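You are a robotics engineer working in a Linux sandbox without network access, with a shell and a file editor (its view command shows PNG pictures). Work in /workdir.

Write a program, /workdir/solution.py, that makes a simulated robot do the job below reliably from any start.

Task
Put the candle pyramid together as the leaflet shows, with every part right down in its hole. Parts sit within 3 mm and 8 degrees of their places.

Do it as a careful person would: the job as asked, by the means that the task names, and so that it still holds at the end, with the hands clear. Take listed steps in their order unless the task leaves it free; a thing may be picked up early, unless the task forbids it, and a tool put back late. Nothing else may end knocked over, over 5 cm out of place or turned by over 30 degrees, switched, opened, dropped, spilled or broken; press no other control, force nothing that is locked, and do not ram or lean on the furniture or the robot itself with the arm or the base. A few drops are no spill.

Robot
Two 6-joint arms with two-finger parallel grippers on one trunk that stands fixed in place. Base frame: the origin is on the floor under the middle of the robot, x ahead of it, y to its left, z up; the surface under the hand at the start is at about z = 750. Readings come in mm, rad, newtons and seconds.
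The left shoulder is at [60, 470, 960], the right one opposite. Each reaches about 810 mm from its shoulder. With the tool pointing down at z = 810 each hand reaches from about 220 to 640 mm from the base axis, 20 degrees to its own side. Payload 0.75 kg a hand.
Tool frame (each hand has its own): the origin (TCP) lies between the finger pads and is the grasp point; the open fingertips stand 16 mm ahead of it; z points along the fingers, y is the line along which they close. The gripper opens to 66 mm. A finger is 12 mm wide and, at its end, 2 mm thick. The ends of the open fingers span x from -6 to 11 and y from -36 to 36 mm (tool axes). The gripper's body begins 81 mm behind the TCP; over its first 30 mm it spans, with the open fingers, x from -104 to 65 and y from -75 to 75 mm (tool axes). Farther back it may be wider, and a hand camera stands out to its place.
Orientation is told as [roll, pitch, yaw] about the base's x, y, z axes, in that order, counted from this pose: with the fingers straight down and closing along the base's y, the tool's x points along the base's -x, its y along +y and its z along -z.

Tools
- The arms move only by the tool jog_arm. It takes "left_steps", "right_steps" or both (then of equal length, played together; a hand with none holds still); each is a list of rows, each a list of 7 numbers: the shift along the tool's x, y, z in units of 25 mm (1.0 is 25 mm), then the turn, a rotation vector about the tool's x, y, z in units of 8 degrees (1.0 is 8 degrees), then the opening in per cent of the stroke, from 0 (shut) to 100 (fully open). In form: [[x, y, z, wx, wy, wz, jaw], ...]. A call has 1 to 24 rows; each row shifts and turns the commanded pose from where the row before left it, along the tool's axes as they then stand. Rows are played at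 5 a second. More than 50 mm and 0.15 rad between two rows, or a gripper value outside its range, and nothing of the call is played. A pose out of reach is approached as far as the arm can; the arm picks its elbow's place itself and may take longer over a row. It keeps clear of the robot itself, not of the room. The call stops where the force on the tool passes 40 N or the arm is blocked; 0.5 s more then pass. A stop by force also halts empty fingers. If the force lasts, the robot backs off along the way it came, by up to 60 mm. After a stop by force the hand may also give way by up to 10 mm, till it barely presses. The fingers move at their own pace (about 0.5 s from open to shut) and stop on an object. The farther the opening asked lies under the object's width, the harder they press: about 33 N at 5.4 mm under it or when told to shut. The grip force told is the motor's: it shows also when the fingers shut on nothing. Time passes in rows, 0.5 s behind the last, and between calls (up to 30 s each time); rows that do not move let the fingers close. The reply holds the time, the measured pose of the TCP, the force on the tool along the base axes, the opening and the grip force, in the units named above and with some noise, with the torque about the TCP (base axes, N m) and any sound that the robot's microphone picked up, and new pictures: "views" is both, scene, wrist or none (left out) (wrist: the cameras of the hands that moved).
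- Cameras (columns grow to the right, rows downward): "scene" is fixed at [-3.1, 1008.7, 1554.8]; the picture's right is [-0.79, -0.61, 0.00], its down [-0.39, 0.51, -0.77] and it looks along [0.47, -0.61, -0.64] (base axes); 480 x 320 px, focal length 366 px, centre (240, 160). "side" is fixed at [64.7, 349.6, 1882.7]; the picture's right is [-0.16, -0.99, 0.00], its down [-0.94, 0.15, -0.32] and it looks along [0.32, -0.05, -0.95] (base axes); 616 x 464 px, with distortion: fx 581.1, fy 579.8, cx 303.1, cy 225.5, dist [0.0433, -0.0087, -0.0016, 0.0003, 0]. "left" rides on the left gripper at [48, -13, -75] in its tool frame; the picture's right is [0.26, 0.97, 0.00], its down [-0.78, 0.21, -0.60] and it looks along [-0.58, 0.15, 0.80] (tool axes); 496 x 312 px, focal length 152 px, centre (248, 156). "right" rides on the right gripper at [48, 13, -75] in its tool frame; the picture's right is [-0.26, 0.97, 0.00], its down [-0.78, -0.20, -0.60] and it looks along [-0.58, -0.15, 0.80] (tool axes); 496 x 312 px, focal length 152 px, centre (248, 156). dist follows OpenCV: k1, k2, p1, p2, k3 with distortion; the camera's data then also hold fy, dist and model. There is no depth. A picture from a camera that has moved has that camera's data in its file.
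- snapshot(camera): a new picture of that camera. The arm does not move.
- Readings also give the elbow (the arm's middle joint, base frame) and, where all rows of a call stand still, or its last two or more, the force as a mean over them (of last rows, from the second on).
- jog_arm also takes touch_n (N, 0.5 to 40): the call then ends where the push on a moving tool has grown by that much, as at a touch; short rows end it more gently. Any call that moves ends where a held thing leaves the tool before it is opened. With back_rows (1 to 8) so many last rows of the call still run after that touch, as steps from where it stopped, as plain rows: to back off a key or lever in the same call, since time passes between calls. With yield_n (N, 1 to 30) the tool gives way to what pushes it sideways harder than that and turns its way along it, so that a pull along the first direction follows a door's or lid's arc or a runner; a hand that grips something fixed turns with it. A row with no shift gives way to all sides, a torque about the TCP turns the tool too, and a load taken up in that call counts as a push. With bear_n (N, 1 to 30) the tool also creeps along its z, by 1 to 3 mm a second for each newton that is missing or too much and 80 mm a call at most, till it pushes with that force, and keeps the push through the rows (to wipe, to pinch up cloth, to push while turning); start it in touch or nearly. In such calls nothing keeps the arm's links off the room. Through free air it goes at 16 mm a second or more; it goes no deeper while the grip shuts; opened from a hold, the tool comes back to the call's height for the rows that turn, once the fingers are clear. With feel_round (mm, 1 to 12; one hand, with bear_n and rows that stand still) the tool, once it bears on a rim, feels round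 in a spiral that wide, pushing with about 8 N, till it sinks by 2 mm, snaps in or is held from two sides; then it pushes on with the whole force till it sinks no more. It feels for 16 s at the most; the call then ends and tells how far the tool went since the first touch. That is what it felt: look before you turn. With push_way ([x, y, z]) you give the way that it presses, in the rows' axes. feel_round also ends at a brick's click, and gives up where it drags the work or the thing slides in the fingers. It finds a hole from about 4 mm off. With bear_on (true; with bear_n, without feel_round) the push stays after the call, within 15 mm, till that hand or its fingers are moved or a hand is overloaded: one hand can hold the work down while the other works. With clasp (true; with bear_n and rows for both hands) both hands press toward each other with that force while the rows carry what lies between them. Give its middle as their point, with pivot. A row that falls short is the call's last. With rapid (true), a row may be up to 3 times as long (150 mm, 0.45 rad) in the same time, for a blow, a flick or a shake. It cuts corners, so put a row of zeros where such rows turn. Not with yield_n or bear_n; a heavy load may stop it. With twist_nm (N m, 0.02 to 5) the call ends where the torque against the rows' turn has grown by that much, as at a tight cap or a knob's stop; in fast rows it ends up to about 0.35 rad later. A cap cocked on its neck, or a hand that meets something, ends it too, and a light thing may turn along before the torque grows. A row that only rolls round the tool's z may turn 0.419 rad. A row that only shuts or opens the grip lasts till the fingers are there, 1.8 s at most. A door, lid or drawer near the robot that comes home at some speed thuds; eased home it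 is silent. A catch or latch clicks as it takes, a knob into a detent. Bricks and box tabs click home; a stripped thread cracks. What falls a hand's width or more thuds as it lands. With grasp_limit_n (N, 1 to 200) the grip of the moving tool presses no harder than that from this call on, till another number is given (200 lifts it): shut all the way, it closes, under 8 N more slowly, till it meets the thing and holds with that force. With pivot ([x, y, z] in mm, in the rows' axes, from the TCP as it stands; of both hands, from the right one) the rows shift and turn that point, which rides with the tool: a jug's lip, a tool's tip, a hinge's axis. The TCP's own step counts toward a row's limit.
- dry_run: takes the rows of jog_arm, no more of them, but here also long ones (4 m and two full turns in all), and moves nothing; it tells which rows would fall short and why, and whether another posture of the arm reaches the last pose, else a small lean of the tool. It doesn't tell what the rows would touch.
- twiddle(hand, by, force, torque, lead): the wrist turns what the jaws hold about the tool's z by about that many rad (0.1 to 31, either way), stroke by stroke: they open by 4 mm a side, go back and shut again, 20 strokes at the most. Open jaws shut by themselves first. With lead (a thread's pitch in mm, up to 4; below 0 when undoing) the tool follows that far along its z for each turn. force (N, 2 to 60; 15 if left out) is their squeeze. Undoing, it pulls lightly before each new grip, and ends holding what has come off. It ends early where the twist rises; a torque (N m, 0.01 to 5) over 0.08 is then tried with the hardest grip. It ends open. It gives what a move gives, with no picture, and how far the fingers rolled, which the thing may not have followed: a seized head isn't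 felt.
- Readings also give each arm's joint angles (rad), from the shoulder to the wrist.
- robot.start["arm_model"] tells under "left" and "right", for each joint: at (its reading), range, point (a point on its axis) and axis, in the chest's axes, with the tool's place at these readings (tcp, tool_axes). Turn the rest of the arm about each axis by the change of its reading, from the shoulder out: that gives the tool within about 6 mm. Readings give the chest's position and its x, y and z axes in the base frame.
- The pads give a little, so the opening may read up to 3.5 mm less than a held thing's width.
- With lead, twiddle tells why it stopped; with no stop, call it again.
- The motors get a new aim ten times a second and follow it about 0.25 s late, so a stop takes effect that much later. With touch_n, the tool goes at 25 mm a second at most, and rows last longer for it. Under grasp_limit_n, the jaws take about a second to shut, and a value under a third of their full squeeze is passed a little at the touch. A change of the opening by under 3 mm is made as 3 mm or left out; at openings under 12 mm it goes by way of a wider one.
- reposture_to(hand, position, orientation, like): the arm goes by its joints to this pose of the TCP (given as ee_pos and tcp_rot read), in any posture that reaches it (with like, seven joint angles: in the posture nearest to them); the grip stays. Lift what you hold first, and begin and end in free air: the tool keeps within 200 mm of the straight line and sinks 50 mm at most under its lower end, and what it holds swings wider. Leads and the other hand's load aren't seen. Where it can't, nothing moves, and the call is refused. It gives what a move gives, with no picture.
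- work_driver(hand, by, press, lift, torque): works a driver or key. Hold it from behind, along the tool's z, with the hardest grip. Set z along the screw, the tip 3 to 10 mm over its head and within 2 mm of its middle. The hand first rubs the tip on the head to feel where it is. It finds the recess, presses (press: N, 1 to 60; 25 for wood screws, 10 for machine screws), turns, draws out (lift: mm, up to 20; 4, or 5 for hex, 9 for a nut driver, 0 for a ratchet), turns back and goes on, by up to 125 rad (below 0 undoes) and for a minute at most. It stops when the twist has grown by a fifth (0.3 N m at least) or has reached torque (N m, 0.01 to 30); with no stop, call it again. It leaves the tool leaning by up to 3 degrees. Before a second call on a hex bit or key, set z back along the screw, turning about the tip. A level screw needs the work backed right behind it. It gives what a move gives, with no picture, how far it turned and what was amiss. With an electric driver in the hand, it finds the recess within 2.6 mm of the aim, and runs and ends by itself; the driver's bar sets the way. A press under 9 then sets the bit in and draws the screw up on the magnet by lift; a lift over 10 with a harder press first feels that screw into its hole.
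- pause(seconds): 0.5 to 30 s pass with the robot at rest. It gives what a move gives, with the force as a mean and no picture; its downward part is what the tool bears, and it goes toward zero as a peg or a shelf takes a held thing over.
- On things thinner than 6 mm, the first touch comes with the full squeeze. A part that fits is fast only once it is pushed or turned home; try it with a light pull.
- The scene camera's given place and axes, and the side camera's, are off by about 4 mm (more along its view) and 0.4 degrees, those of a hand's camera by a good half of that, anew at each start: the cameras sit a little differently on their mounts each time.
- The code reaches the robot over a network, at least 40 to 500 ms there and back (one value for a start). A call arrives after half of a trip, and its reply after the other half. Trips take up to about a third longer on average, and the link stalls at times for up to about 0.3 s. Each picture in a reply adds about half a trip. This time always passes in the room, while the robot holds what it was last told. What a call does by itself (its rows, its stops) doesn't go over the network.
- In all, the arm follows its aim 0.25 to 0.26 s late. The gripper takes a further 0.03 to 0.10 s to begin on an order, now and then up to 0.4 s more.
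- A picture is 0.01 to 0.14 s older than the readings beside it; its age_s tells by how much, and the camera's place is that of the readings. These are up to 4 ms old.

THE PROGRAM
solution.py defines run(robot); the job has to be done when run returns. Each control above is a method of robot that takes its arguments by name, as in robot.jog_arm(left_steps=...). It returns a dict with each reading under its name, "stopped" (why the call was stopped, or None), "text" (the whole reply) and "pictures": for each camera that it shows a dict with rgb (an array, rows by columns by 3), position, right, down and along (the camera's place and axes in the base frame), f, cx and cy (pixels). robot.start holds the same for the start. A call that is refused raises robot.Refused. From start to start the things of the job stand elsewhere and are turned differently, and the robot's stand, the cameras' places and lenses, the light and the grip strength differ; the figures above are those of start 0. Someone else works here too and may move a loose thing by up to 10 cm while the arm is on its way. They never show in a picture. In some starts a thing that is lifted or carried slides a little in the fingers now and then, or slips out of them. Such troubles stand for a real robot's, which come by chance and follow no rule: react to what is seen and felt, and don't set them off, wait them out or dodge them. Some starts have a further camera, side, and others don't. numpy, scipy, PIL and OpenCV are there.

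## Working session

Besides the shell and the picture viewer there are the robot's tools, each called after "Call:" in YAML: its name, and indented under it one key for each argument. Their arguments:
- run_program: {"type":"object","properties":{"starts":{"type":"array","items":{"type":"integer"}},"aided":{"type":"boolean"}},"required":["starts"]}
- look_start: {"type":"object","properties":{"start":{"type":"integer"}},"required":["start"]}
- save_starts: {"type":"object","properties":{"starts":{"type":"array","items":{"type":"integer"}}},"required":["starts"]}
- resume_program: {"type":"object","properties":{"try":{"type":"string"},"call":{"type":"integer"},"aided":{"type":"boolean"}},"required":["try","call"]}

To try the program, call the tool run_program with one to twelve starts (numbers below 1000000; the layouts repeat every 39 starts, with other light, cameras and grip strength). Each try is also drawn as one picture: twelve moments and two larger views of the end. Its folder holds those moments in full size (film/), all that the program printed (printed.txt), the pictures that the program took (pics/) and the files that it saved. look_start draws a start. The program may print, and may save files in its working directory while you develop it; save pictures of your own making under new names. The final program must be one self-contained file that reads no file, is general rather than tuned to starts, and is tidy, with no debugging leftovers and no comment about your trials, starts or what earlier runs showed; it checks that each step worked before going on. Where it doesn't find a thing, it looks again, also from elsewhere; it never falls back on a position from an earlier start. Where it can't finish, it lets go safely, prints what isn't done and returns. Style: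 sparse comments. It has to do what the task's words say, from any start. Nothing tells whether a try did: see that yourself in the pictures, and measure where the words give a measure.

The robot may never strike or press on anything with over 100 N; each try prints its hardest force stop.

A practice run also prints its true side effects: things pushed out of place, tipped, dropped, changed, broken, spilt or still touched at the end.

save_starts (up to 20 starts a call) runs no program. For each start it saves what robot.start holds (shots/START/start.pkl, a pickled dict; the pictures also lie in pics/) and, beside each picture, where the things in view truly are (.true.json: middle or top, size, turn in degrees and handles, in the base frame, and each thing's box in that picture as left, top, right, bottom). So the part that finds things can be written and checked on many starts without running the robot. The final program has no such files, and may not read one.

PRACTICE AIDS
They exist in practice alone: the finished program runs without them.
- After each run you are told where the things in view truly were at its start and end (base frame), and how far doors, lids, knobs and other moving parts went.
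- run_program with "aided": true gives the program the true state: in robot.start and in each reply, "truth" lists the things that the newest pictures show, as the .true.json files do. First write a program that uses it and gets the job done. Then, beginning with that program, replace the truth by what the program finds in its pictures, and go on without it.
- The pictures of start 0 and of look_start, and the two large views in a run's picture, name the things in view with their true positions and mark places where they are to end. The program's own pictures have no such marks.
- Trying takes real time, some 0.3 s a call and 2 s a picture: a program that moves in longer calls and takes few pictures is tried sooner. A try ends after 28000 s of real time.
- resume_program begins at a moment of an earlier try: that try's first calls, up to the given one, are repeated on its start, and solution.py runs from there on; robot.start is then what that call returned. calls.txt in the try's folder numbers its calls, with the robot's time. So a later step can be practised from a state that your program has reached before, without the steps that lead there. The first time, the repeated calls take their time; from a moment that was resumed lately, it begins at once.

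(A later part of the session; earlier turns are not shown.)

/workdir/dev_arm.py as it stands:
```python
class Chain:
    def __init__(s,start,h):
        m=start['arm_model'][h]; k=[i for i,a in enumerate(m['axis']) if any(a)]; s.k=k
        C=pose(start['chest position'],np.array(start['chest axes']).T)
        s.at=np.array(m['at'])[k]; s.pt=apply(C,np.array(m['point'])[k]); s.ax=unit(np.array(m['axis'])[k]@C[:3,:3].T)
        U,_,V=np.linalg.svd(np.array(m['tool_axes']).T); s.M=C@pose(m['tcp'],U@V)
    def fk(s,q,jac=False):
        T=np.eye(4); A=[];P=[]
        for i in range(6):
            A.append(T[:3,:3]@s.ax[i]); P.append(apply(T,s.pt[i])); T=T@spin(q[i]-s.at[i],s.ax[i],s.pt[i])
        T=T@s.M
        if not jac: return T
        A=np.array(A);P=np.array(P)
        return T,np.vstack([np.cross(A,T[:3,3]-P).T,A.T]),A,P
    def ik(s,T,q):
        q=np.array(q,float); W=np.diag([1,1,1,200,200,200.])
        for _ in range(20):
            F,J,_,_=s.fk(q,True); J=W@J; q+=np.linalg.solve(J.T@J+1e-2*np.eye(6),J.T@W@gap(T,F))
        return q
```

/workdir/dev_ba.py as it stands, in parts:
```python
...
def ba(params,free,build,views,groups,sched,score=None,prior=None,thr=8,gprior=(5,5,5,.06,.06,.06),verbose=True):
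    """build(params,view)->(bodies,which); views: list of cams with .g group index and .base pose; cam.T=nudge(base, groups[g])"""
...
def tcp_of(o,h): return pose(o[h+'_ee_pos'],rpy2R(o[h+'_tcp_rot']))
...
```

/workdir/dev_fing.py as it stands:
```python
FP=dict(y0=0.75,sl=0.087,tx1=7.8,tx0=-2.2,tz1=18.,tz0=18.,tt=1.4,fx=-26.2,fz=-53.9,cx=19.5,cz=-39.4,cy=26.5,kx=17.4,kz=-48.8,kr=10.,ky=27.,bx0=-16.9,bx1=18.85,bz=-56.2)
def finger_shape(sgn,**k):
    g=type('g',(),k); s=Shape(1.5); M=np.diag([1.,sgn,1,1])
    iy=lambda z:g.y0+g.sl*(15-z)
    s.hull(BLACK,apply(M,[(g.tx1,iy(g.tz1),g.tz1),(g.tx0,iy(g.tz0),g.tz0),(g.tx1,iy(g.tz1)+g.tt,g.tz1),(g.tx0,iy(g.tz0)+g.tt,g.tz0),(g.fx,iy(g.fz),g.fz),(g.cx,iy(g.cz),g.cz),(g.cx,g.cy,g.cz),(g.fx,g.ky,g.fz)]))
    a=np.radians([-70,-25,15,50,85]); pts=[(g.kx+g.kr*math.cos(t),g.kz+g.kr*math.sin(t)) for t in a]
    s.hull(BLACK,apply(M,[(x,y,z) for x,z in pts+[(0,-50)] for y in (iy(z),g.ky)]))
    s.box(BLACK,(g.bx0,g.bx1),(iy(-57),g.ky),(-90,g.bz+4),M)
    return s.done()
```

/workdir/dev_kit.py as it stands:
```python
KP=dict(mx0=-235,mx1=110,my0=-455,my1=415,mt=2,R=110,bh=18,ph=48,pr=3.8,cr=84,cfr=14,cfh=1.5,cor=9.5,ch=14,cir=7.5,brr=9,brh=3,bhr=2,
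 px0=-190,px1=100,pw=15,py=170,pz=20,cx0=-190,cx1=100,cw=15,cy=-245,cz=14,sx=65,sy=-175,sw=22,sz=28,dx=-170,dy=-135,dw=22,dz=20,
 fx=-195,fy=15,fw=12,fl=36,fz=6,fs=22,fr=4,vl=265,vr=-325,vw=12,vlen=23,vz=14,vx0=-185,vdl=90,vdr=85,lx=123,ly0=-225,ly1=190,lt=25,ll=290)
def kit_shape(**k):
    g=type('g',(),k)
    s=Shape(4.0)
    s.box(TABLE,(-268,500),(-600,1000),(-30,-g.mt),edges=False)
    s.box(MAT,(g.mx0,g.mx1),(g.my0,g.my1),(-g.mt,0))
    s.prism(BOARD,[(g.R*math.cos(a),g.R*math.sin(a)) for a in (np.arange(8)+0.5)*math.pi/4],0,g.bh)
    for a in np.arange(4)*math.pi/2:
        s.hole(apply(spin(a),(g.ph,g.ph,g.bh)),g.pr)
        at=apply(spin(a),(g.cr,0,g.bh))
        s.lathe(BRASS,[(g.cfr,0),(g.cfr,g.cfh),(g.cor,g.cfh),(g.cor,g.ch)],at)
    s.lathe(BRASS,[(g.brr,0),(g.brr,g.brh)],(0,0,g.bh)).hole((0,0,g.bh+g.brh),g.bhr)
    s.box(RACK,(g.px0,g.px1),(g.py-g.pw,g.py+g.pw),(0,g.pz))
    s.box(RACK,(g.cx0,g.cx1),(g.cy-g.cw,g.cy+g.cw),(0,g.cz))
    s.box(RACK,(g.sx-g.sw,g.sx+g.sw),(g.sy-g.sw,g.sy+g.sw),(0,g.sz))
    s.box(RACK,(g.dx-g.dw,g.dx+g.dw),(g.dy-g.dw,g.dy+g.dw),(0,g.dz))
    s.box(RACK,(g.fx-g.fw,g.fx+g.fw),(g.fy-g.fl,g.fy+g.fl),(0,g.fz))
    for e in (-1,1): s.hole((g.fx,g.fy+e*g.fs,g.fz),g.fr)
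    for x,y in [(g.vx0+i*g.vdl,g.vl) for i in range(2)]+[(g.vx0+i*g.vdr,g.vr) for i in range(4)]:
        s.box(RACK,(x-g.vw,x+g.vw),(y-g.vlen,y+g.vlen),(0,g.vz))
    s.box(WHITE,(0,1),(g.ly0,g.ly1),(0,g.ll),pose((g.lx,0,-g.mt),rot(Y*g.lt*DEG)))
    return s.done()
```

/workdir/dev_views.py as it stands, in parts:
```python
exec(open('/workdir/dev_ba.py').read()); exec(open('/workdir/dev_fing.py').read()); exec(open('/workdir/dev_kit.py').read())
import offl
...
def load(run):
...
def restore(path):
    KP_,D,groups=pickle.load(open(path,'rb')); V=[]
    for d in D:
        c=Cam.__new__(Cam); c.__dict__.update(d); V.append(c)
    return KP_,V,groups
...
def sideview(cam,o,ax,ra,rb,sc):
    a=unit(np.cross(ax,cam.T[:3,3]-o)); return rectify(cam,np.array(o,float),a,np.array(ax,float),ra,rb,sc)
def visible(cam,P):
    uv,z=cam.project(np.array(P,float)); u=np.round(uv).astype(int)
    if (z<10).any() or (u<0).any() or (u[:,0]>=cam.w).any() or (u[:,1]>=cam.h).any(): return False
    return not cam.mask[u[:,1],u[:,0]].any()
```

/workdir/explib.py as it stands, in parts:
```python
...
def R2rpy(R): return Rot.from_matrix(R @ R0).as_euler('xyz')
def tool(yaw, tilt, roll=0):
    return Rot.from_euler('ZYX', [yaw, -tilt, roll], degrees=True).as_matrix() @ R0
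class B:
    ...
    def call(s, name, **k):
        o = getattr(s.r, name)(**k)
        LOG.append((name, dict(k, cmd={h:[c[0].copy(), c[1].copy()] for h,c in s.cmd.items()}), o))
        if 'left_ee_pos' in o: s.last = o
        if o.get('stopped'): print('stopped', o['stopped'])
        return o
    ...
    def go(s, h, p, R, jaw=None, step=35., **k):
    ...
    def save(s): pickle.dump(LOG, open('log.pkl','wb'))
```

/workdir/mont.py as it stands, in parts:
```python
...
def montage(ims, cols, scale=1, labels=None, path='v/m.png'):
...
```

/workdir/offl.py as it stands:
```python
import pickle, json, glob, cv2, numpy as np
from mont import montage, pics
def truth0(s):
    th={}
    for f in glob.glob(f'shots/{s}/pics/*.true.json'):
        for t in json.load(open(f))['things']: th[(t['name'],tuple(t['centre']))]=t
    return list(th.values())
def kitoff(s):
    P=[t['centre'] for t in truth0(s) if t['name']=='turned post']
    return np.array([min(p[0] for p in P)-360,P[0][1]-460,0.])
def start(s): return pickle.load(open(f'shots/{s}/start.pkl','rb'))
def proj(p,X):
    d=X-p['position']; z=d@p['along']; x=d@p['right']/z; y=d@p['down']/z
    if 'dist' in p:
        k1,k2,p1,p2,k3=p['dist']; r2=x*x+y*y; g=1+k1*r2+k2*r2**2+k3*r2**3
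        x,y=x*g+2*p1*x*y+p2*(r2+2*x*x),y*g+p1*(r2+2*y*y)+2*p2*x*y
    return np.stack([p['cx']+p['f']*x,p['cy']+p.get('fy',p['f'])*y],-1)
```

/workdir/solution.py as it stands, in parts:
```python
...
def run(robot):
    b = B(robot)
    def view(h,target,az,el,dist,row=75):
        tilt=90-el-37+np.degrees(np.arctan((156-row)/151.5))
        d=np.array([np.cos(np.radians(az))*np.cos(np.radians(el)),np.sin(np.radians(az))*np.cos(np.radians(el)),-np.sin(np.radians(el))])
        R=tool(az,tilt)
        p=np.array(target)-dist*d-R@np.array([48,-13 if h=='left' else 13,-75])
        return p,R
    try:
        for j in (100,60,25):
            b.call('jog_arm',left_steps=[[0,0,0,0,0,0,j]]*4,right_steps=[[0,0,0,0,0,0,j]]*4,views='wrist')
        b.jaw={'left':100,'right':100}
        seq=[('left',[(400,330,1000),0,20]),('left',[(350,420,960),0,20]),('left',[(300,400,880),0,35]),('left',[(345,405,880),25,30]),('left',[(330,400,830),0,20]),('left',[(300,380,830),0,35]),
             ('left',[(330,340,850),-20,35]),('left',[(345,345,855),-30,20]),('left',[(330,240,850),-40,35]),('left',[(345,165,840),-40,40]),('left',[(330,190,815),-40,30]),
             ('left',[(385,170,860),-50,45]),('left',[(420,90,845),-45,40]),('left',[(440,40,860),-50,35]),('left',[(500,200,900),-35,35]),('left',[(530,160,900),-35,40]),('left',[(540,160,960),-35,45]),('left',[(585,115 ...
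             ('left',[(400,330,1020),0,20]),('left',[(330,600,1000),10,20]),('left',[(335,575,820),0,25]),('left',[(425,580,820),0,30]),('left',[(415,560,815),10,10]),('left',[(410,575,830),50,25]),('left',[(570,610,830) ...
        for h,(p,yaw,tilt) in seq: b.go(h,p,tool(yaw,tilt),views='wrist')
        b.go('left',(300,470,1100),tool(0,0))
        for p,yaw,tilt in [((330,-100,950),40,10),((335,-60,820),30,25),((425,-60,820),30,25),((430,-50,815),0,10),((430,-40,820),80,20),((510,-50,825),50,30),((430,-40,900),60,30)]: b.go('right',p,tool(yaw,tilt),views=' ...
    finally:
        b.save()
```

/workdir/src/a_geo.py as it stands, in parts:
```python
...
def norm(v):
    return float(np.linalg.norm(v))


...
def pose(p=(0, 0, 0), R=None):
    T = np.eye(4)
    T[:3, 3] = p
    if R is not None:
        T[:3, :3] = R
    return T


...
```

View /workdir/start0/pics/000_side.png

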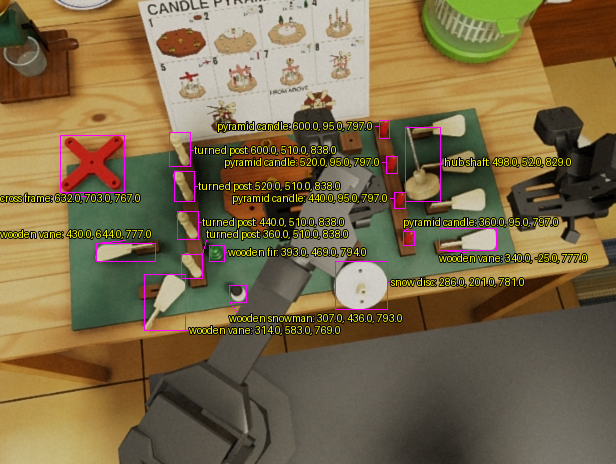

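```bash
cd /workdir; cat t3.py | head -40; python3 - <<'E'
exec(open('dev_views.py').read())
KP_,V,groups=restore('v/ba1.pkl')
from collections import Counter
print(Counter((c.run,c.hand) for c in V))
for s in (22,35,14,16,26):
    print(s,[(t['name'].split()[-1],t['centre'],t.get('turn')) for t in offl.truth0(s) if t['name'] not in('turned post','pyramid candle')][:9])
print(offl.truth0(22)[0])
E
```

```text
exec(open('dev_views.py').read()); exec(open('dev_arm.py').read())
np.set_printoptions(suppress=True,linewidth=200,precision=2)
KP,V,groups=pickle.load(open('v/ba1.pkl','rb'))
for run in ['003_start22','005_start35','005_start16']:
    L=pickle.load(open(f'runs/{run}/log.pkl','rb')); ch=Chain(L[0][2],'left'); print(run,L[0][2]['chest position'])
    for c in [c for c in V if c['run'].endswith(run) and c['hand']=='left'][:16]:
        o=c['o']; q=np.array(o['left_joint angles'])[ch.k]; Tr=c['T0']@inv(nominal('left')); Tt=c['T']@inv(c['mount'])
        qr=ch.ik(Tr,q); qt=ch.ik(Tt,q)
        print(c['i'],q,'fk',gap(Tr,ch.fk(q))[:3],gap(Tr,tcp_of(o,'left'))[:3],'err',gap(Tt,Tr)*[1,1,1,57.3,57.3,57.3],'dq',(qt-qr)*57.3)
Counter({('runs/005_start35', 'left'): 27, ('runs/005_start14', 'left'): 27, ('runs/005_start16', 'left'): 27, ('runs/005_start26', 'left'): 27, ('runs/003_start22', 'left'): 25, ('runs/005_start35', 'right'): 13, ('runs/005_start14', 'right'): 13, ('runs/005_start16', 'right'): 13, ('runs/005_start26', 'right'): 13, ('runs/003_start22', 'right'): 1})
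22 [('disc', [355.0, 155.0, 787.0], None), ('fir', [380.0, 382.0, 794.0], None), ('snowman', [370.0, 302.0, 793.0], None), ('frame', [553.0, 608.0, 767.0], None), ('shaft', [589.0, 113.0, 848.0], None), ('vane', [340.0, 594.0, 777.0], None), ('vane', [430.0, 594.0, 777.0], None), ('vane', [340.0, -75.0, 777.0], None)]
35 [('disc', [355.0, 105.0, 787.0], None), ('fir', [333.0, 330.0, 794.0], None), ('snowman', [504.0, 57.0, 793.0], None), ('frame', [611.0, 515.0, 767.0], None), ('shaft', [589.0, 63.0, 848.0], None), ('vane', [340.0, 544.0, 777.0], None), ('vane', [430.0, 544.0, 777.0], None), ('vane', [340.0, -125.0, 777.0], None)]
14 [('disc', [298.0, 120.0, 783.0], None), ('fir', [389.0, 242.0, 774.0], None), ('snowman', [340.0, 453.0, 793.0], None), ('frame', [608.0, 563.0, 767.0], None), ('shaft', [564.0, 79.0, 795.0], None), ('vane', [314.0, 544.0, 764.0], None), ('vane', [430.0, 544.0, 777.0], None), ('vane', [311.0, -153.0, 764.0], None)]
16 [('disc', [346.0, 110.0, 783.0], None), ('fir', [560.0, 448.0, 794.0], None), ('snowman', [392.0, 337.0, 774.0], None), ('frame', [644.0, 558.0, 767.0], None), ('shaft', [516.0, 82.0, 795.0], None), ('vane', [348.0, 572.0, 764.0], None), ('vane', [480.0, 544.0, 777.0], None), ('vane', [390.0, -125.0, 777.0], None)]
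26 [('disc', [336.0, 82.0, 787.0], None), ('fir', [315.0, 356.0, 794.0], None), ('snowman', [312.0, 207.0, 793.0], None), ('frame', [541.0, 607.0, 767.0], None), ('shaft', [508.0, 2.0, 784.0], None), ('vane', [340.0, 544.0, 777.0], None), ('vane', [430.0, 545.0, 777.0], None), ('vane', [340.0, -125.0, 777.0], None)]
{'name': 'snow disc', 'centre': [355.0, 155.0, 787.0], 'size': [102.0, 102.0, 49.0], 'yaw': -90.0, 'tilt': 0, 'foot_top_z': [763.0, 812.0], 'box': [182, 25, 237, 90]}
```

```bash
cd /workdir; cat t2.py; python3 - <<'E'
import pickle,re
KP_,D,g=pickle.load(open('v/ba1.pkl','rb'))
s=open('dev_kit.py').read()
i=s.index('def kit_shape')
open('dev_kit.py','w').write('KP='+repr({k:round(float(v),2) for k,v in KP_.items()})+'\n'+s[i:])
E
```

```text
exec(open('dev_views.py').read())
V=[]
for r in ['003_start22','005_start35','005_start14','005_start16','005_start26']: V+=load('runs/'+r)
print(len(V))
for k,c in enumerate(V): c.g=k; c.keep=keep; c.matonly=True
def build(pp,cam,cache):
    if not cache: cache['s']=kit_shape(**pp)
    return [(cache['s'],cam.kit)],[0]
groups=np.zeros((len(V),6))
ba(KP,[],build,V,groups,[(30,20),(25,15),(20,10),(15,7),(10,5),(8,4),(6,3)],kscore,gprior=(1,1,1,.02,.02,.02))
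free=[k for k in KP if k not in ('py','cy','lt','ll','cir','cfh','mt','vx0')]
ba(KP,free,build,V,groups,[(8,4),(6,3),(6,2)],kscore,gprior=(3,3,3,.03,.03,.03))
for c in V: c.matonly=False
sd=ba(KP,free,build,V,groups,[(5,2),(4,1.5),(3,1),(3,.7),(2,.5),(2,.5)],kscore,gprior=(5,5,5,.04,.04,.04))
print({k:round(float(v),2) for k,v in KP.items()})
for c in V: del c.keep
pickle.dump((KP,[c.__dict__ for c in V],groups),open('v/ba1.pkl','wb'))
q=[((np.abs(c.r)<.7)&(c.wt>0)).mean() for c in V]; print(np.round(q,2))
montage([overlay(c,c.S,2,(0,0,496,220)) for c in (V[4],V[9],V[17],V[25])],2)
```

```bash
cd /workdir; cat > t4.py <<'E'
exec(open('dev_views.py').read())
V=[c for c in load('runs/006_start22') if c.i<=24]
for k,c in enumerate(V): c.g=k; c.keep=keep; c.matonly=True
KS=kit_shape(**KP)
build=lambda pp,cam,cache:([(KS,cam.kit)],[0])
groups=np.zeros((len(V),6))
ba(KP,[],build,V,groups,[(30,20),(25,15),(20,10),(15,7),(10,5),(8,4),(6,3)],kscore,gprior=(1,1,1,.02,.02,.02),verbose=False)
ba(KP,[],build,V,groups,[(8,4),(6,3),(6,2)],kscore,gprior=(3,3,3,.03,.03,.03),verbose=False)
for c in V: c.matonly=False
ba(KP,[],build,V,groups,[(5,2),(4,1.5),(3,1),(3,.7),(2,.5),(2,.5)],kscore,gprior=(5,5,5,.04,.04,.04),verbose=False)
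for c in V: del c.keep
q=[((np.abs(c.r)<.7)&(c.wt>0)).mean() for c in V]; print([(c.i,round(x,2)) for c,x in zip(V,q)])
pickle.dump((KP,[c.__dict__ for c in V],groups),open('v/ba2.pkl','wb'))
E
python3 t4.py
cat > dev_all.py <<'E'
exec(open('/workdir/dev_views.py').read())
np.set_printoptions(suppress=True,linewidth=200,precision=2)
V=restore('v/ba1.pkl')[1]+restore('v/ba2.pkl')[1]
for c in V: c.q=((np.abs(c.r)<.7)&(c.wt>0)).mean()
V=[c for c in V if c.q>0.45]
def near(name,k=0,starts=None,pts=lambda t:[t['centre']]):
    out=[]
    for c in V:
        if starts and c.start not in starts: continue
        for t in TR[c.start]:
            if name in t['name'] and visible(c,pts(t)): out.append((norm(c.T[:3,3]-t['centre']),c,t))
    return sorted(out,key=lambda x:x[0])
TR={s:offl.truth0(s) for s in (22,35,14,16,26)}
E
python3 - <<'E'
exec(open('dev_all.py').read())
print(len(V))
ims=[]
def ends(t): c=np.array(t['centre']); h=t['size'][2]/2; return [c+Z*h,c-Z*h]
for name,n,ra,rb,sc in [('fir',3,(-17,17),(-3,70),7),('snowman',3,(-17,17),(-3,70),7)]:
    L=[x for x in near(name,pts=ends) if x[2]['tilt']<3]
    L=[x for x in L if (x[1].T[2,3]-x[2]['centre'][2])/x[0]<0.75][:n]
    for d,c,t in L:
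        print(name,round(d),c.run,c.i,t)
        ims.append(sideview(c,[*t['centre'][:2],t['foot_top_z'][0]],Z,ra,rb,sc))
montage(ims,6)
E
```

```text
[(0, np.float64(0.76)), (1, np.float64(0.76)), (2, np.float64(0.82)), (3, np.float64(0.83)), (4, np.float64(0.66)), (5, np.float64(0.67)), (6, np.float64(0.54)), (7, np.float64(0.61)), (8, np.float64(0.59)), (9, np.float64(0.55)), (10, np.float64(0.48)), (11, np.float64(0.46)), (22, np.float64(0.67)), (23, np.float64(0.64)), (24, np.float64(0.28)), (0, np.float64(0.7)), (1, np.float64(0.71)), (2, np.float64(0.79)), (3, np.float64(0.75))]
199
fir 149 runs/006_start22 8 {'name': 'wooden fir', 'centre': [380.0, 382.0, 794.0], 'size': [27.0, 26.0, 65.0], 'yaw': -167.0, 'tilt': 0, 'foot_top_z': [762.0, 827.0], 'box': [302, 97, 318, 111]}
fir 169 runs/006_start22 9 {'name': 'wooden fir', 'centre': [380.0, 382.0, 794.0], 'size': [27.0, 26.0, 65.0], 'yaw': -167.0, 'tilt': 0, 'foot_top_z': [762.0, 827.0], 'box': [302, 97, 318, 111]}
fir 196 runs/006_start22 6 {'name': 'wooden fir', 'centre': [380.0, 382.0, 794.0], 'size': [27.0, 26.0, 65.0], 'yaw': -167.0, 'tilt': 0, 'foot_top_z': [762.0, 827.0], 'box': [302, 97, 318, 111]}
snowman 158 runs/006_start22 10 {'name': 'wooden snowman', 'centre': [370.0, 302.0, 793.0], 'size': [27.0, 26.0, 63.0], 'yaw': 32.0, 'tilt': 0, 'foot_top_z': [762.0, 825.0], 'box': [271, 82, 287, 99]}
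snowman 159 runs/006_start22 11 {'name': 'wooden snowman', 'centre': [370.0, 302.0, 793.0], 'size': [27.0, 26.0, 63.0], 'yaw': 32.0, 'tilt': 0, 'foot_top_z': [762.0, 825.0], 'box': [271, 82, 287, 99]}
snowman 184 runs/003_start22 10 {'name': 'wooden snowman', 'centre': [370.0, 302.0, 793.0], 'size': [27.0, 26.0, 63.0], 'yaw': 32.0, 'tilt': 0, 'foot_top_z': [762.0, 825.0], 'box': [271, 82, 287, 99]}
```

View /workdir/v/m.png

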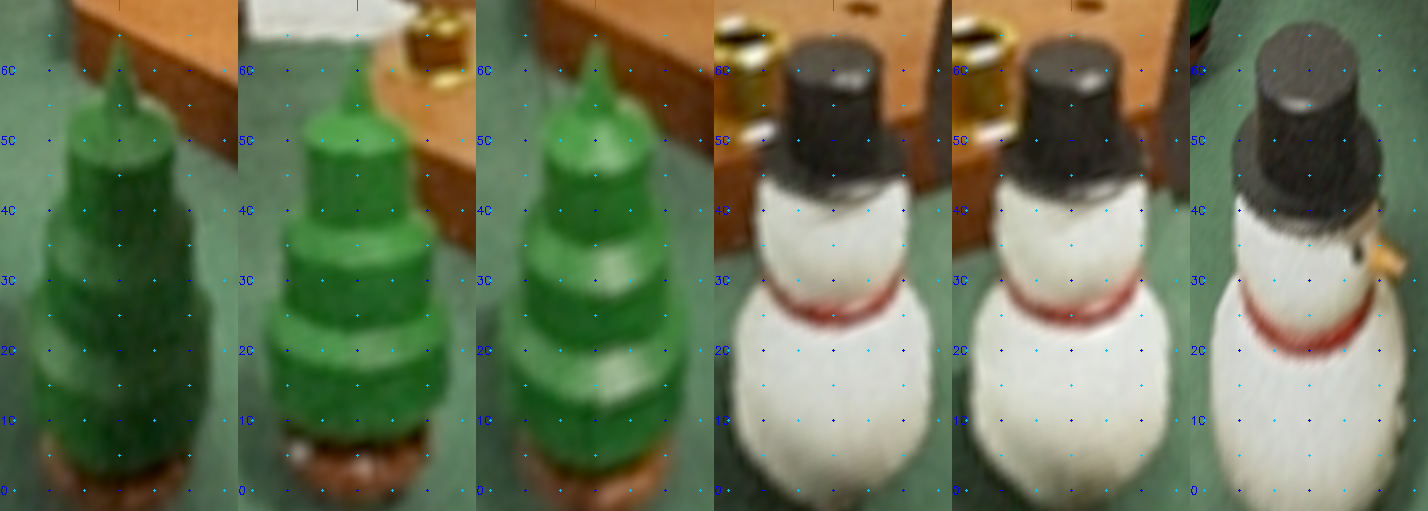

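```bash
cd /workdir; python3 - <<'E'
exec(open('dev_all.py').read())
ims=[]
def ends(t): c=np.array(t['centre']); h=t['size'][2]/2; return [c+Z*h,c-Z*h*0.6]
for name,n,ra,rb,sc in [('post',4,(-14,14),(-3,150),5),('candle',2,(-14,14),(-3,76),9.6),('shaft',2,(-40,40),(0,180),4.2)]:
    L=[x for x in near(name,pts=ends) if x[2]['tilt']<3]
    L=sorted(L,key=lambda x:x[0]/(1-((x[1].T[2,3]-x[2]['centre'][2])/x[0])**2))[:n]
    for d,c,t in L:
        print(name,round(d),c.run,c.i,round(np.degrees(np.arcsin((c.T[2,3]-t['centre'][2])/d))))
        ims.append(sideview(c,[*t['centre'][:2],t['foot_top_z'][0]],Z,ra,rb,sc))
h=max(i.shape[0] for i in ims)
cv2.imwrite('v/m.png',np.hstack([np.pad(i,((0,h-i.shape[0]),(0,2),(0,0))) for i in ims])[:,:,::-1])
E
```

```text
post 197 runs/006_start22 8 15
post 150 runs/006_start22 7 33
post 170 runs/006_start22 6 27
post 233 runs/006_start22 9 7
candle 246 runs/003_start22 11 23
candle 303 runs/003_start22 11 19
shaft 323 runs/003_start22 11 8
shaft 303 runs/005_start35 49 37
```

View /workdir/v/m.png

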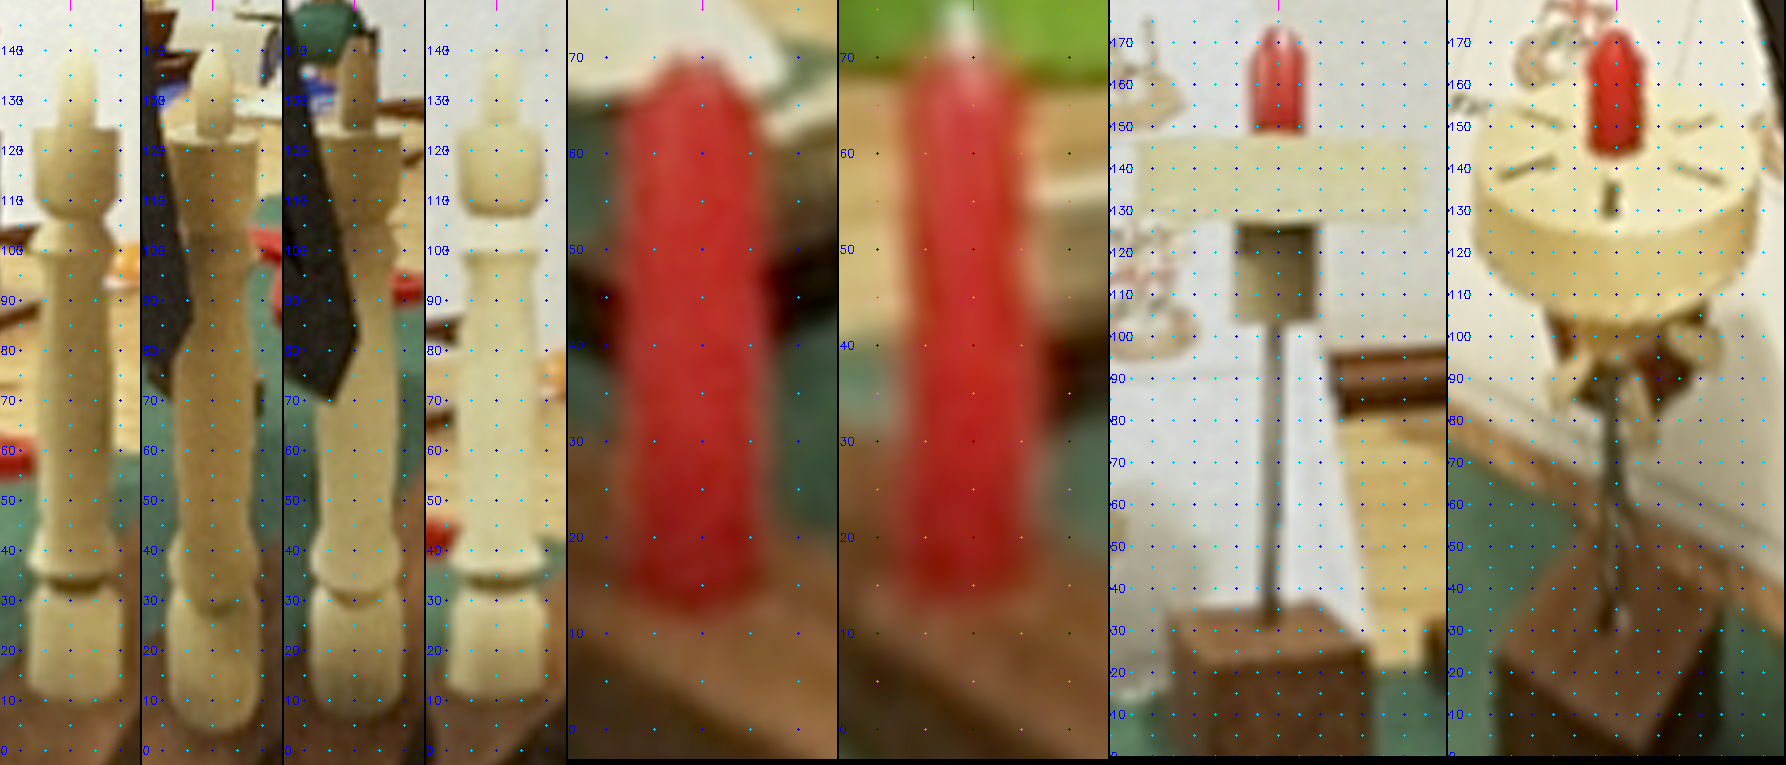

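```bash
cd /workdir; cat > t5.py <<'E'
exec(open('dev_views.py').read()); exec(open('dev_arm.py').read())
np.set_printoptions(suppress=True,linewidth=200,precision=2)
import matplotlib; matplotlib.use('Agg'); import matplotlib.pyplot as plt
fig,ax=plt.subplots(3,6,figsize=(18,8))
for run in ['003_start22','005_start35','005_start16','005_start26']:
    L=pickle.load(open(f'runs/{run}/log.pkl','rb')); ch=Chain(L[0][2],'left'); D=[]
    qp=np.array(L[0][2]['left_joint angles'])[ch.k]
    for n,k,o in L[1:]:
        if 'left_steps' not in k: continue
        if any('out of reach' in x for x in o): break
        q=np.array(o['left_joint angles'])[ch.k]; q=ch.ik(tcp_of(o,'left'),q); qc=ch.ik(pose(*k['cmd']['left']),q)
        T,J,A,P=ch.fk(q,True); J[:3]/=1000
        F=np.r_[o.get('left_mean force',o['left_force']),o['left_moment']]
        D.append(np.r_[(q-qc)*57.3,(q-qp)*57.3,J.T@F,J[2]]); qp=q
    D=np.array(D)
    for j in range(6):
        ax[0,j].plot(np.arcsinh(D[:,6+j]),D[:,j],'.'); ax[1,j].plot(D[:,12+j],D[:,j],'.'); ax[2,j].scatter(D[:,18+j],D[:,j],c=np.sign(D[:,6+j]),s=8,cmap='bwr')
plt.tight_layout(); plt.savefig('v/m.png',dpi=80)
print(o['text']); print(L[0][2]['left_joint angles'],L[0][2]['left_ee_pos'])
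E
python3 t5.py
```

```text
Traceback (most recent call last):
  File "/workdir/t5.py", line 3, in <module>
    import matplotlib; matplotlib.use('Agg'); import matplotlib.pyplot as plt
    ^^^^^^^^^^^^^^^^^
ModuleNotFoundError: No module named 'matplotlib'
```

View /workdir/v/m.png

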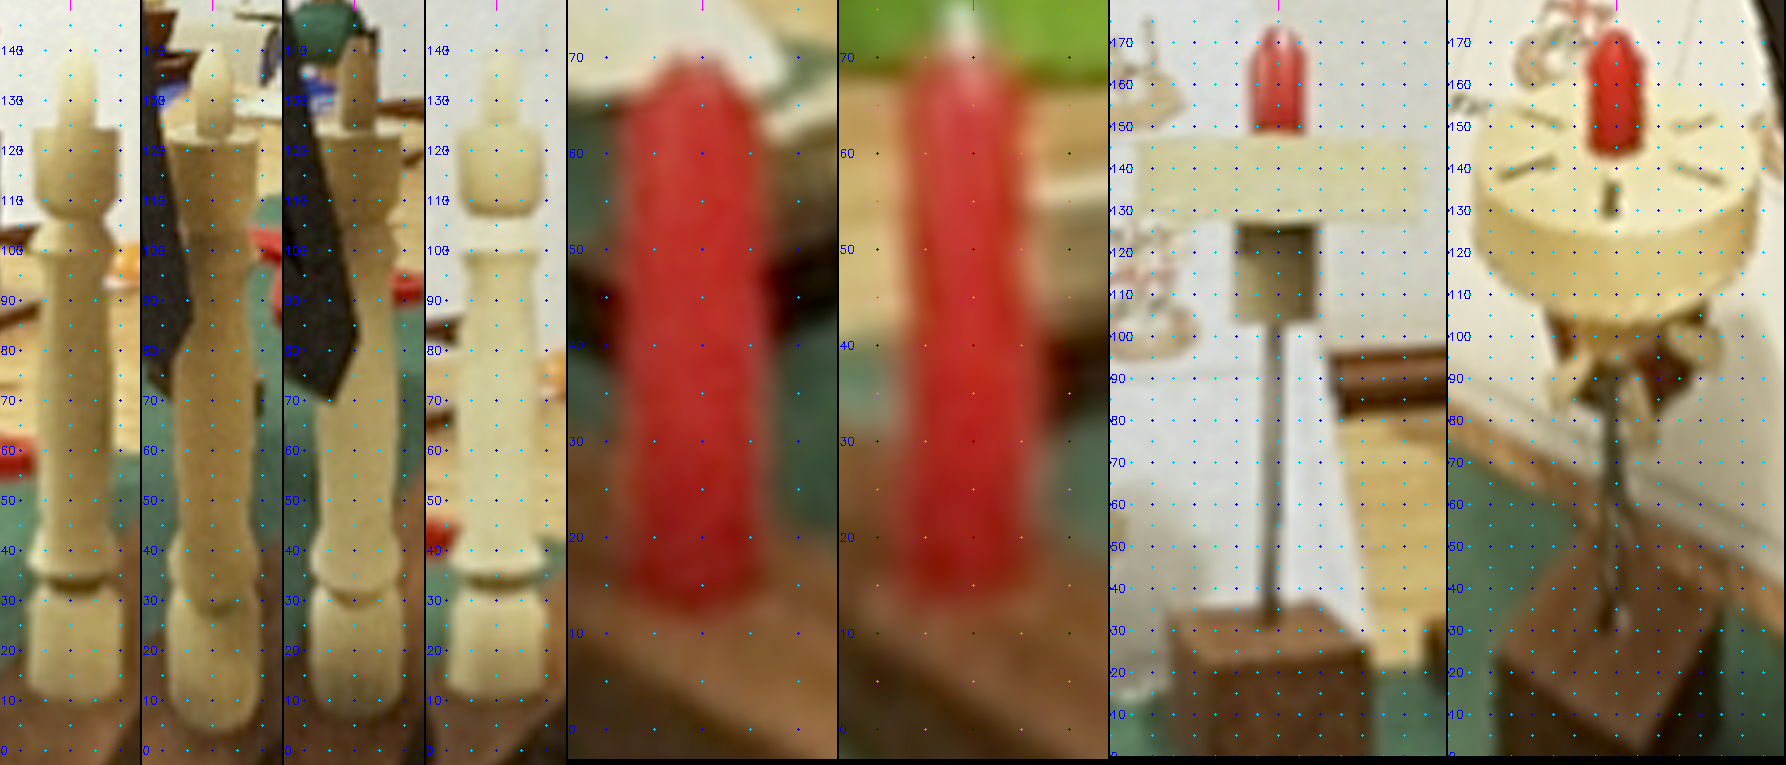

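```bash
cd /workdir; cat > plot.py <<'E'
import cv2,numpy as np
COL=[(200,0,0),(0,0,220),(0,150,0),(200,120,0),(150,0,150),(0,150,150),(0,0,0)]
def panel(series,w=240,h=170,title='',line=False):
    im=np.full((h,w,3),255,np.uint8); A=np.vstack([np.c_[s[0],s[1]] for s in series]); lo,hi=A.min(0),A.max(0); sp=np.maximum(hi-lo,1e-9)
    f=lambda x,y:(int(8+(x-lo[0])/sp[0]*(w-16)),int(h-14-(y-lo[1])/sp[1]*(h-28)))
    cv2.line(im,f(0,lo[1]),f(0,hi[1]),(200,200,200)); cv2.line(im,f(lo[0],0),f(hi[0],0),(200,200,200))
    for k,s in enumerate(series):
        P=[f(x,y) for x,y in zip(s[0],s[1])]
        for p in P: cv2.circle(im,p,1 if len(P)>200 else 2,COL[k%7],-1)
        if line: cv2.polylines(im,[np.array(P)],False,COL[k%7])
    cv2.putText(im,f'{title} y {lo[1]:.3g}..{hi[1]:.3g}',(2,10),0,.36,(0,0,0)); cv2.putText(im,f'x {lo[0]:.3g}..{hi[0]:.3g}',(2,h-2),0,.36,(0,0,0)); cv2.rectangle(im,(0,0),(w-1,h-1),(120,120,120))
    return im
E
cat > t5.py <<'E'
exec(open('dev_views.py').read()); exec(open('dev_arm.py').read())
np.set_printoptions(suppress=True,linewidth=200,precision=2)
from plot import panel
DD=[]
for run in ['003_start22','005_start35','005_start16','005_start26']:
    L=pickle.load(open(f'runs/{run}/log.pkl','rb')); ch=Chain(L[0][2],'left'); D=[]
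    qp=np.array(L[0][2]['left_joint angles'])[ch.k]
    for n,k,o in L[1:]:
        if 'left_steps' not in k: continue
        if any('out of reach' in x for x in o): break
        q=np.array(o['left_joint angles'])[ch.k]; q=ch.ik(tcp_of(o,'left'),q); qc=ch.ik(pose(*k['cmd']['left']),q)
        T,J,A,P=ch.fk(q,True); J[:3]/=1000
        F=np.r_[o.get('left_mean force',o['left_force']),o['left_moment']]
        D.append(np.r_[(q-qc)*57.3,(q-qp)*57.3,J.T@F,J[2]]); qp=q
    DD.append(np.array(D))
montage([panel([(np.arcsinh(D[:,6+j]),D[:,j]) for D in DD],title=f'e{j} vs dq') for j in range(6)]+[panel([(D[:,12+j],D[:,j]) for D in DD],title=f'e{j} vs tau') for j in range(6)],6)
print(o['text']); print(L[0][2]['left_joint angles'],L[0][2]['left_ee_pos'])
E
python3 t5.py
```

```text
time: 164.7
left_ee_pos: [298.0, 470.7, 1099.1]
left_tcp_rot: [-0.018, 0.005, 0.0]
left_force: [0.3, 0.7, 0.4]
left_mean force: [0.58, 0.23, 0.28]
left_moment: [0.01, -0.01, -0.01]
left_gripper_width: 19.4
left_finger_force: 0.1
left_joint angles: [-0.017, -0.387, 0.0, 1.831, 0.017, 1.705, -0.016]
left_elbow: [2.2, 469.1, 1260.1]
right_ee_pos: [298.9, -472.8, 1092.9]
right_tcp_rot: [0.021, 0.016, 0.0]
right_force: [-0.4, 0.4, -1.5]
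right_mean force: [0.07, 0.42, -1.01]
right_moment: [-0.04, 0.03, 0.02]
right_gripper_width: 65.6
right_finger_force: 0.1
right_joint angles: [-0.028, -0.38, 0.0, 1.845, 0.019, 1.695, -0.026]
right_elbow: [4.1, -468.2, 1261.0]
right joints allow a turn about the tool's z of: [2.967, -2.967]
chest position: [-0.0, 0.1, 960.1]
chest axes: [[1.0, 0.0, 0.0], [0.0, 1.0, 0.0], [0.0, 0.0, 1.0]]
[0.89, 0.209, 0.0, 1.405, 0.0, 1.546, 0.887] [322.3, 146.2, 1027.9]
```

View /workdir/v/m.png

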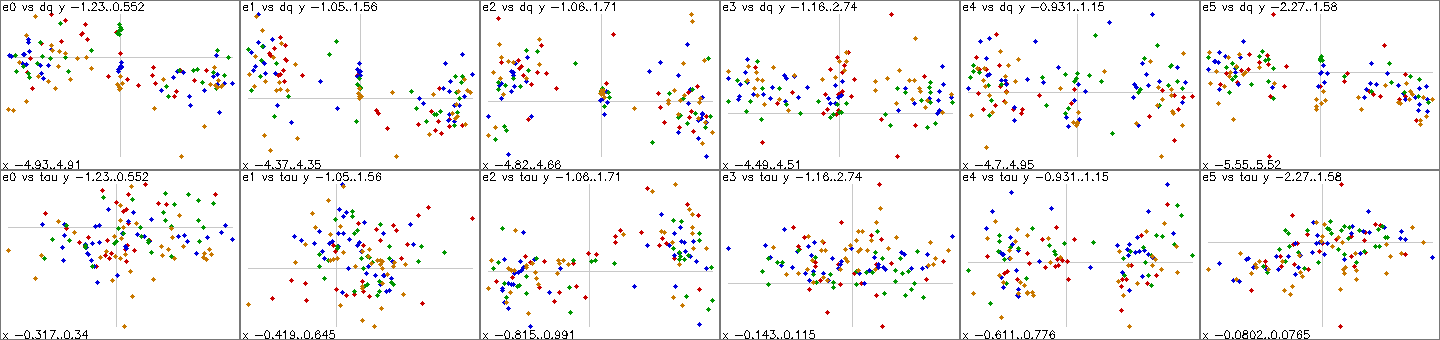

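```bash
cd /workdir; cat > x1.py <<'E'
def run(robot):
    b=B(robot); h='left'; ch=Chain(robot.start,h)
    def q_of(o): return np.array(o[h+'_joint angles'])[ch.k]
    try:
        for p,yaw,tilt in [((480,330,1000),-20,10),((560,250,1000),-30,45),((330,300,980),-20,0)]:
            R=tool(yaw,tilt); qc=ch.ik(pose(p,R),q_of(b.last))
            b.cmd[h]=[np.array(p,float),R]
            o=b.call('reposture_to',hand=h,position=list(p),orientation=[float(x) for x in R2rpy(R)],like=[float(x) for x in np.insert(qc,2,0)])
            print(o['time'],o[h+'_ee_pos'])
            b.call('pause',seconds=1); b.call('pause',seconds=5)
            for d in list(np.arange(0.2,1.7,0.2))+list(np.arange(1.4,-1.7,-0.2))+list(np.arange(-1.4,0.1,0.2))+[3,3,0,0,-3,-3,0,0]:
                T=ch.fk(qc+np.radians(d)); b.go(h,T[:3,3],T[:3,:3])
            b.call('pause',seconds=5)
    finally:
        b.save()
E
cat src/a_geo.py explib.py dev_arm.py x1.py > solution.py
```

```text
(no output)
```

Call:
run_program:
  starts: [22,35]

```text
start 22: the program ran to its end; ended at 235 s after 132 calls; force stops 0; side effects: none; picture: runs/007_start22/film.png
truly, at the start (base frame, mm): snow disc middle [355.0, 155.0, 787.0], turned -90.0 degrees; wooden fir middle [380.0, 382.0, 794.0], turned -167.0 degrees; wooden snowman middle [370.0, 302.0, 793.0], turned 32.0 degrees; turned post middle [360.0, 460.0, 838.0], turned -90.0 degrees; pyramid candle middle [360.0, 45.0, 797.0], turned -90.0 degrees; turned post middle [440.0, 460.0, 838.0], turned -90.0 degrees; pyramid candle middle [440.0, 45.0, 797.0], turned -90.0 degrees; turned post middle [520.0, 460.0, 838.0], turned -90.0 degrees; pyramid candle middle [520.0, 45.0, 797.0], turned -90.0 degrees; turned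 post middle [600.0, 460.0, 838.0], turned -90.0 degrees; pyramid candle middle [600.0, 45.0, 797.0], turned -90.0 degrees; cross frame middle [553.0, 608.0, 767.0], turned 81.0 degrees; hub shaft middle [589.0, 113.0, 848.0], turned -90.0 degrees; wooden vane middle [340.0, 594.0, 777.0], turned 90.0 degrees; wooden vane middle [430.0, 594.0, 777.0], turned 90.0 degrees; wooden vane middle [340.0, -75.0, 777.0], turned -90.0 degrees
truly, at the end (base frame, mm): snow disc middle [355.0, 155.0, 787.0], turned -90.0 degrees; wooden fir middle [380.0, 382.0, 794.0], turned -167.0 degrees; wooden snowman middle [370.0, 302.0, 793.0], turned 32.0 degrees; turned post middle [360.0, 460.0, 838.0], turned -90.0 degrees; pyramid candle middle [360.0, 45.0, 797.0], turned -90.0 degrees; turned post middle [440.0, 460.0, 838.0], turned -90.0 degrees; pyramid candle middle [440.0, 45.0, 797.0], turned -90.0 degrees; turned post middle [520.0, 460.0, 838.0], turned -90.0 degrees; pyramid candle middle [520.0, 45.0, 797.0], turned -90.0 degrees; turned post middle [600.0, 460.0, 838.0], turned -90.0 degrees; pyramid candle middle [600.0, 45.0, 797.0], turned -90.0 degrees; cross frame middle [553.0, 608.0, 767.0], turned 81.0 degrees; hub shaft middle [589.0, 113.0, 848.0], turned -90.0 degrees; wooden vane middle [340.0, 594.0, 777.0], turned 90.0 degrees; wooden vane middle [430.0, 594.0, 777.0], turned 90.0 degrees; wooden vane middle [340.0, -75.0, 777.0], turned -90.0 degrees
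1.5 [478.9, 330.0, 996.5]
79.7 [559.8, 253.1, 993.7]
158.5 [331.1, 300.9, 972.9]

start 35: the program ran to its end; ended at 199 s after 132 calls; force stops 0; side effects: none; picture: runs/007_start35/film.png
truly, at the start (base frame, mm): snow disc middle [355.0, 105.0, 787.0], turned -90.0 degrees; wooden fir middle [333.0, 330.0, 794.0], turned 24.0 degrees; wooden snowman middle [504.0, 57.0, 793.0], turned 175.0 degrees; turned post middle [360.0, 410.0, 838.0], turned -90.0 degrees; pyramid candle middle [360.0, -5.0, 797.0], turned -90.0 degrees; turned post middle [440.0, 410.0, 838.0], turned -90.0 degrees; pyramid candle middle [440.0, -5.0, 797.0], turned -90.0 degrees; turned post middle [520.0, 410.0, 838.0], turned -90.0 degrees; pyramid candle middle [520.0, -5.0, 797.0], turned -90.0 degrees; turned post middle [600.0, 410.0, 838.0], turned -90.0 degrees; pyramid candle middle [600.0, -5.0, 797.0], turned -90.0 degrees; cross frame middle [611.0, 515.0, 767.0], turned -16.0 degrees; hub shaft middle [589.0, 63.0, 848.0], turned -90.0 degrees; wooden vane middle [340.0, 544.0, 777.0], turned 90.0 degrees; wooden vane middle [430.0, 544.0, 777.0], turned 90.0 degrees; wooden vane middle [340.0, -125.0, 777.0], turned -90.0 degrees
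truly, at the end (base frame, mm): snow disc middle [355.0, 105.0, 787.0], turned -90.0 degrees; wooden fir middle [333.0, 330.0, 794.0], turned 24.0 degrees; wooden snowman middle [504.0, 57.0, 793.0], turned 175.0 degrees; turned post middle [360.0, 410.0, 838.0], turned -90.0 degrees; pyramid candle middle [360.0, -5.0, 797.0], turned -90.0 degrees; turned post middle [440.0, 410.0, 838.0], turned -90.0 degrees; pyramid candle middle [440.0, -5.0, 797.0], turned -90.0 degrees; turned post middle [520.0, 410.0, 838.0], turned -90.0 degrees; pyramid candle middle [520.0, -5.0, 797.0], turned -90.0 degrees; turned post middle [600.0, 410.0, 838.0], turned -90.0 degrees; pyramid candle middle [600.0, -5.0, 797.0], turned -90.0 degrees; cross frame middle [611.0, 515.0, 767.0], turned -16.0 degrees; hub shaft middle [589.0, 63.0, 848.0], turned -90.0 degrees; wooden vane middle [340.0, 544.0, 777.0], turned 90.0 degrees; wooden vane middle [430.0, 544.0, 777.0], turned 90.0 degrees; wooden vane middle [340.0, -125.0, 777.0], turned -90.0 degrees
1.5 [478.7, 329.0, 996.5]
67.7 [559.7, 253.0, 994.3]
134.7 [331.7, 300.5, 972.9]
```

```bash
cd /workdir; cat > t6.py <<'E'
exec(open('dev_views.py').read()); exec(open('dev_arm.py').read())
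np.set_printoptions(suppress=True,linewidth=200,precision=2)
from plot import panel
ims=[]
for run in ['007_start22','007_start35']:
    L=pickle.load(open(f'runs/{run}/log.pkl','rb')); ch=Chain(L[0][2],'left'); DD=[]
    for n,k,o in L[1:]:
        if n=='reposture_to': DD.append([])
        q=np.array(o['left_joint angles'])[ch.k]; qc=ch.ik(pose(*k['cmd']['left']),q); q2=ch.ik(tcp_of(o,'left'),q)
        if n=='reposture_to': q0=qc
        T,J,A,P=ch.fk(q,True); J[:3]/=1000
        F=np.r_[o.get('left_mean force',o['left_force']),o['left_moment']]
        DD[-1].append(np.r_[(qc-q0)*57.3,(q2-qc)*57.3,J.T@F])
        if n!='jog_arm' and run.endswith('22'): print(n,(q2-qc)*57.3,(q-q2)*57.3,np.array(o['left_ee_pos']))
    DD=[np.array(D) for D in DD]
    ims+=[panel([(D[:,j],D[:,6+j]) for D in DD],title=f'e{j} vs cmd',line=True) for j in range(6)]
ims+=[panel([(D[:,12+j],D[:,6+j]) for D in DD],title=f'e{j} vs tau') for j in range(6)]
montage(ims,6)
E
python3 t6.py
```

```text
reposture_to [ 0.02  0.44 -0.02  0.06  0.42  0.17] [-0.03  0.02  0.01 -0.09  0.    0.05] [478.9 330.  996.5]
pause [0.01 0.52 0.03 0.08 0.34 0.04] [-0.01 -0.   -0.04  0.01  0.08  0.07] [479.  330.  995.6]
pause [0.02 0.57 0.11 0.07 0.33 0.12] [-0.03 -0.05 -0.06  0.02  0.03 -0.01] [478.7 330.  994.8]
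pause [-0.18  0.11  0.62 -0.19 -0.02  0.  ] [-0.    0.07  0.05  0.06 -0.02 -0.07] [478.2 332.7 995.6]
reposture_to [-0.26  0.46  0.06 -0.49  0.55  0.56] [ 0.   -0.05 -0.04 -0.02 -0.02 -0.04] [559.8 253.1 993.7]
pause [-0.22  0.47  0.15 -0.51  0.45  0.58] [-0.03  0.06 -0.12  0.11  0.08 -0.07] [559.6 252.9 993.2]
pause [-0.22  0.56  0.2  -0.32  0.51  0.4 ] [ 0.08 -0.03  0.06 -0.08 -0.04  0.11] [559.2 252.7 991.9]
pause [-0.06  0.29  0.25 -0.55  0.53  0.46] [-0.02 -0.05  0.12  0.04 -0.05  0.  ] [558.3 251.8 994. ]
reposture_to [-0.33  1.24  0.03  0.14 -0.08 -0.25] [ 0.07 -0.01 -0.02  0.02  0.02  0.03] [331.1 300.9 972.9]
pause [-0.35  1.21  0.1   0.17  0.01 -0.34] [ 0.1   0.03 -0.03 -0.06 -0.01  0.12] [330.6 301.3 972.8]
pause [-0.25  1.1   0.25  0.05 -0.02 -0.21] [-0.01  0.07 -0.07  0.05  0.02 -0.02] [329.9 301.5 972.6]
pause [-0.12  0.17  0.49 -0.08  0.06 -0.1 ] [ 0.04 -0.03 -0.02  0.08  0.06 -0.07] [328.3 302.2 976.6]
```

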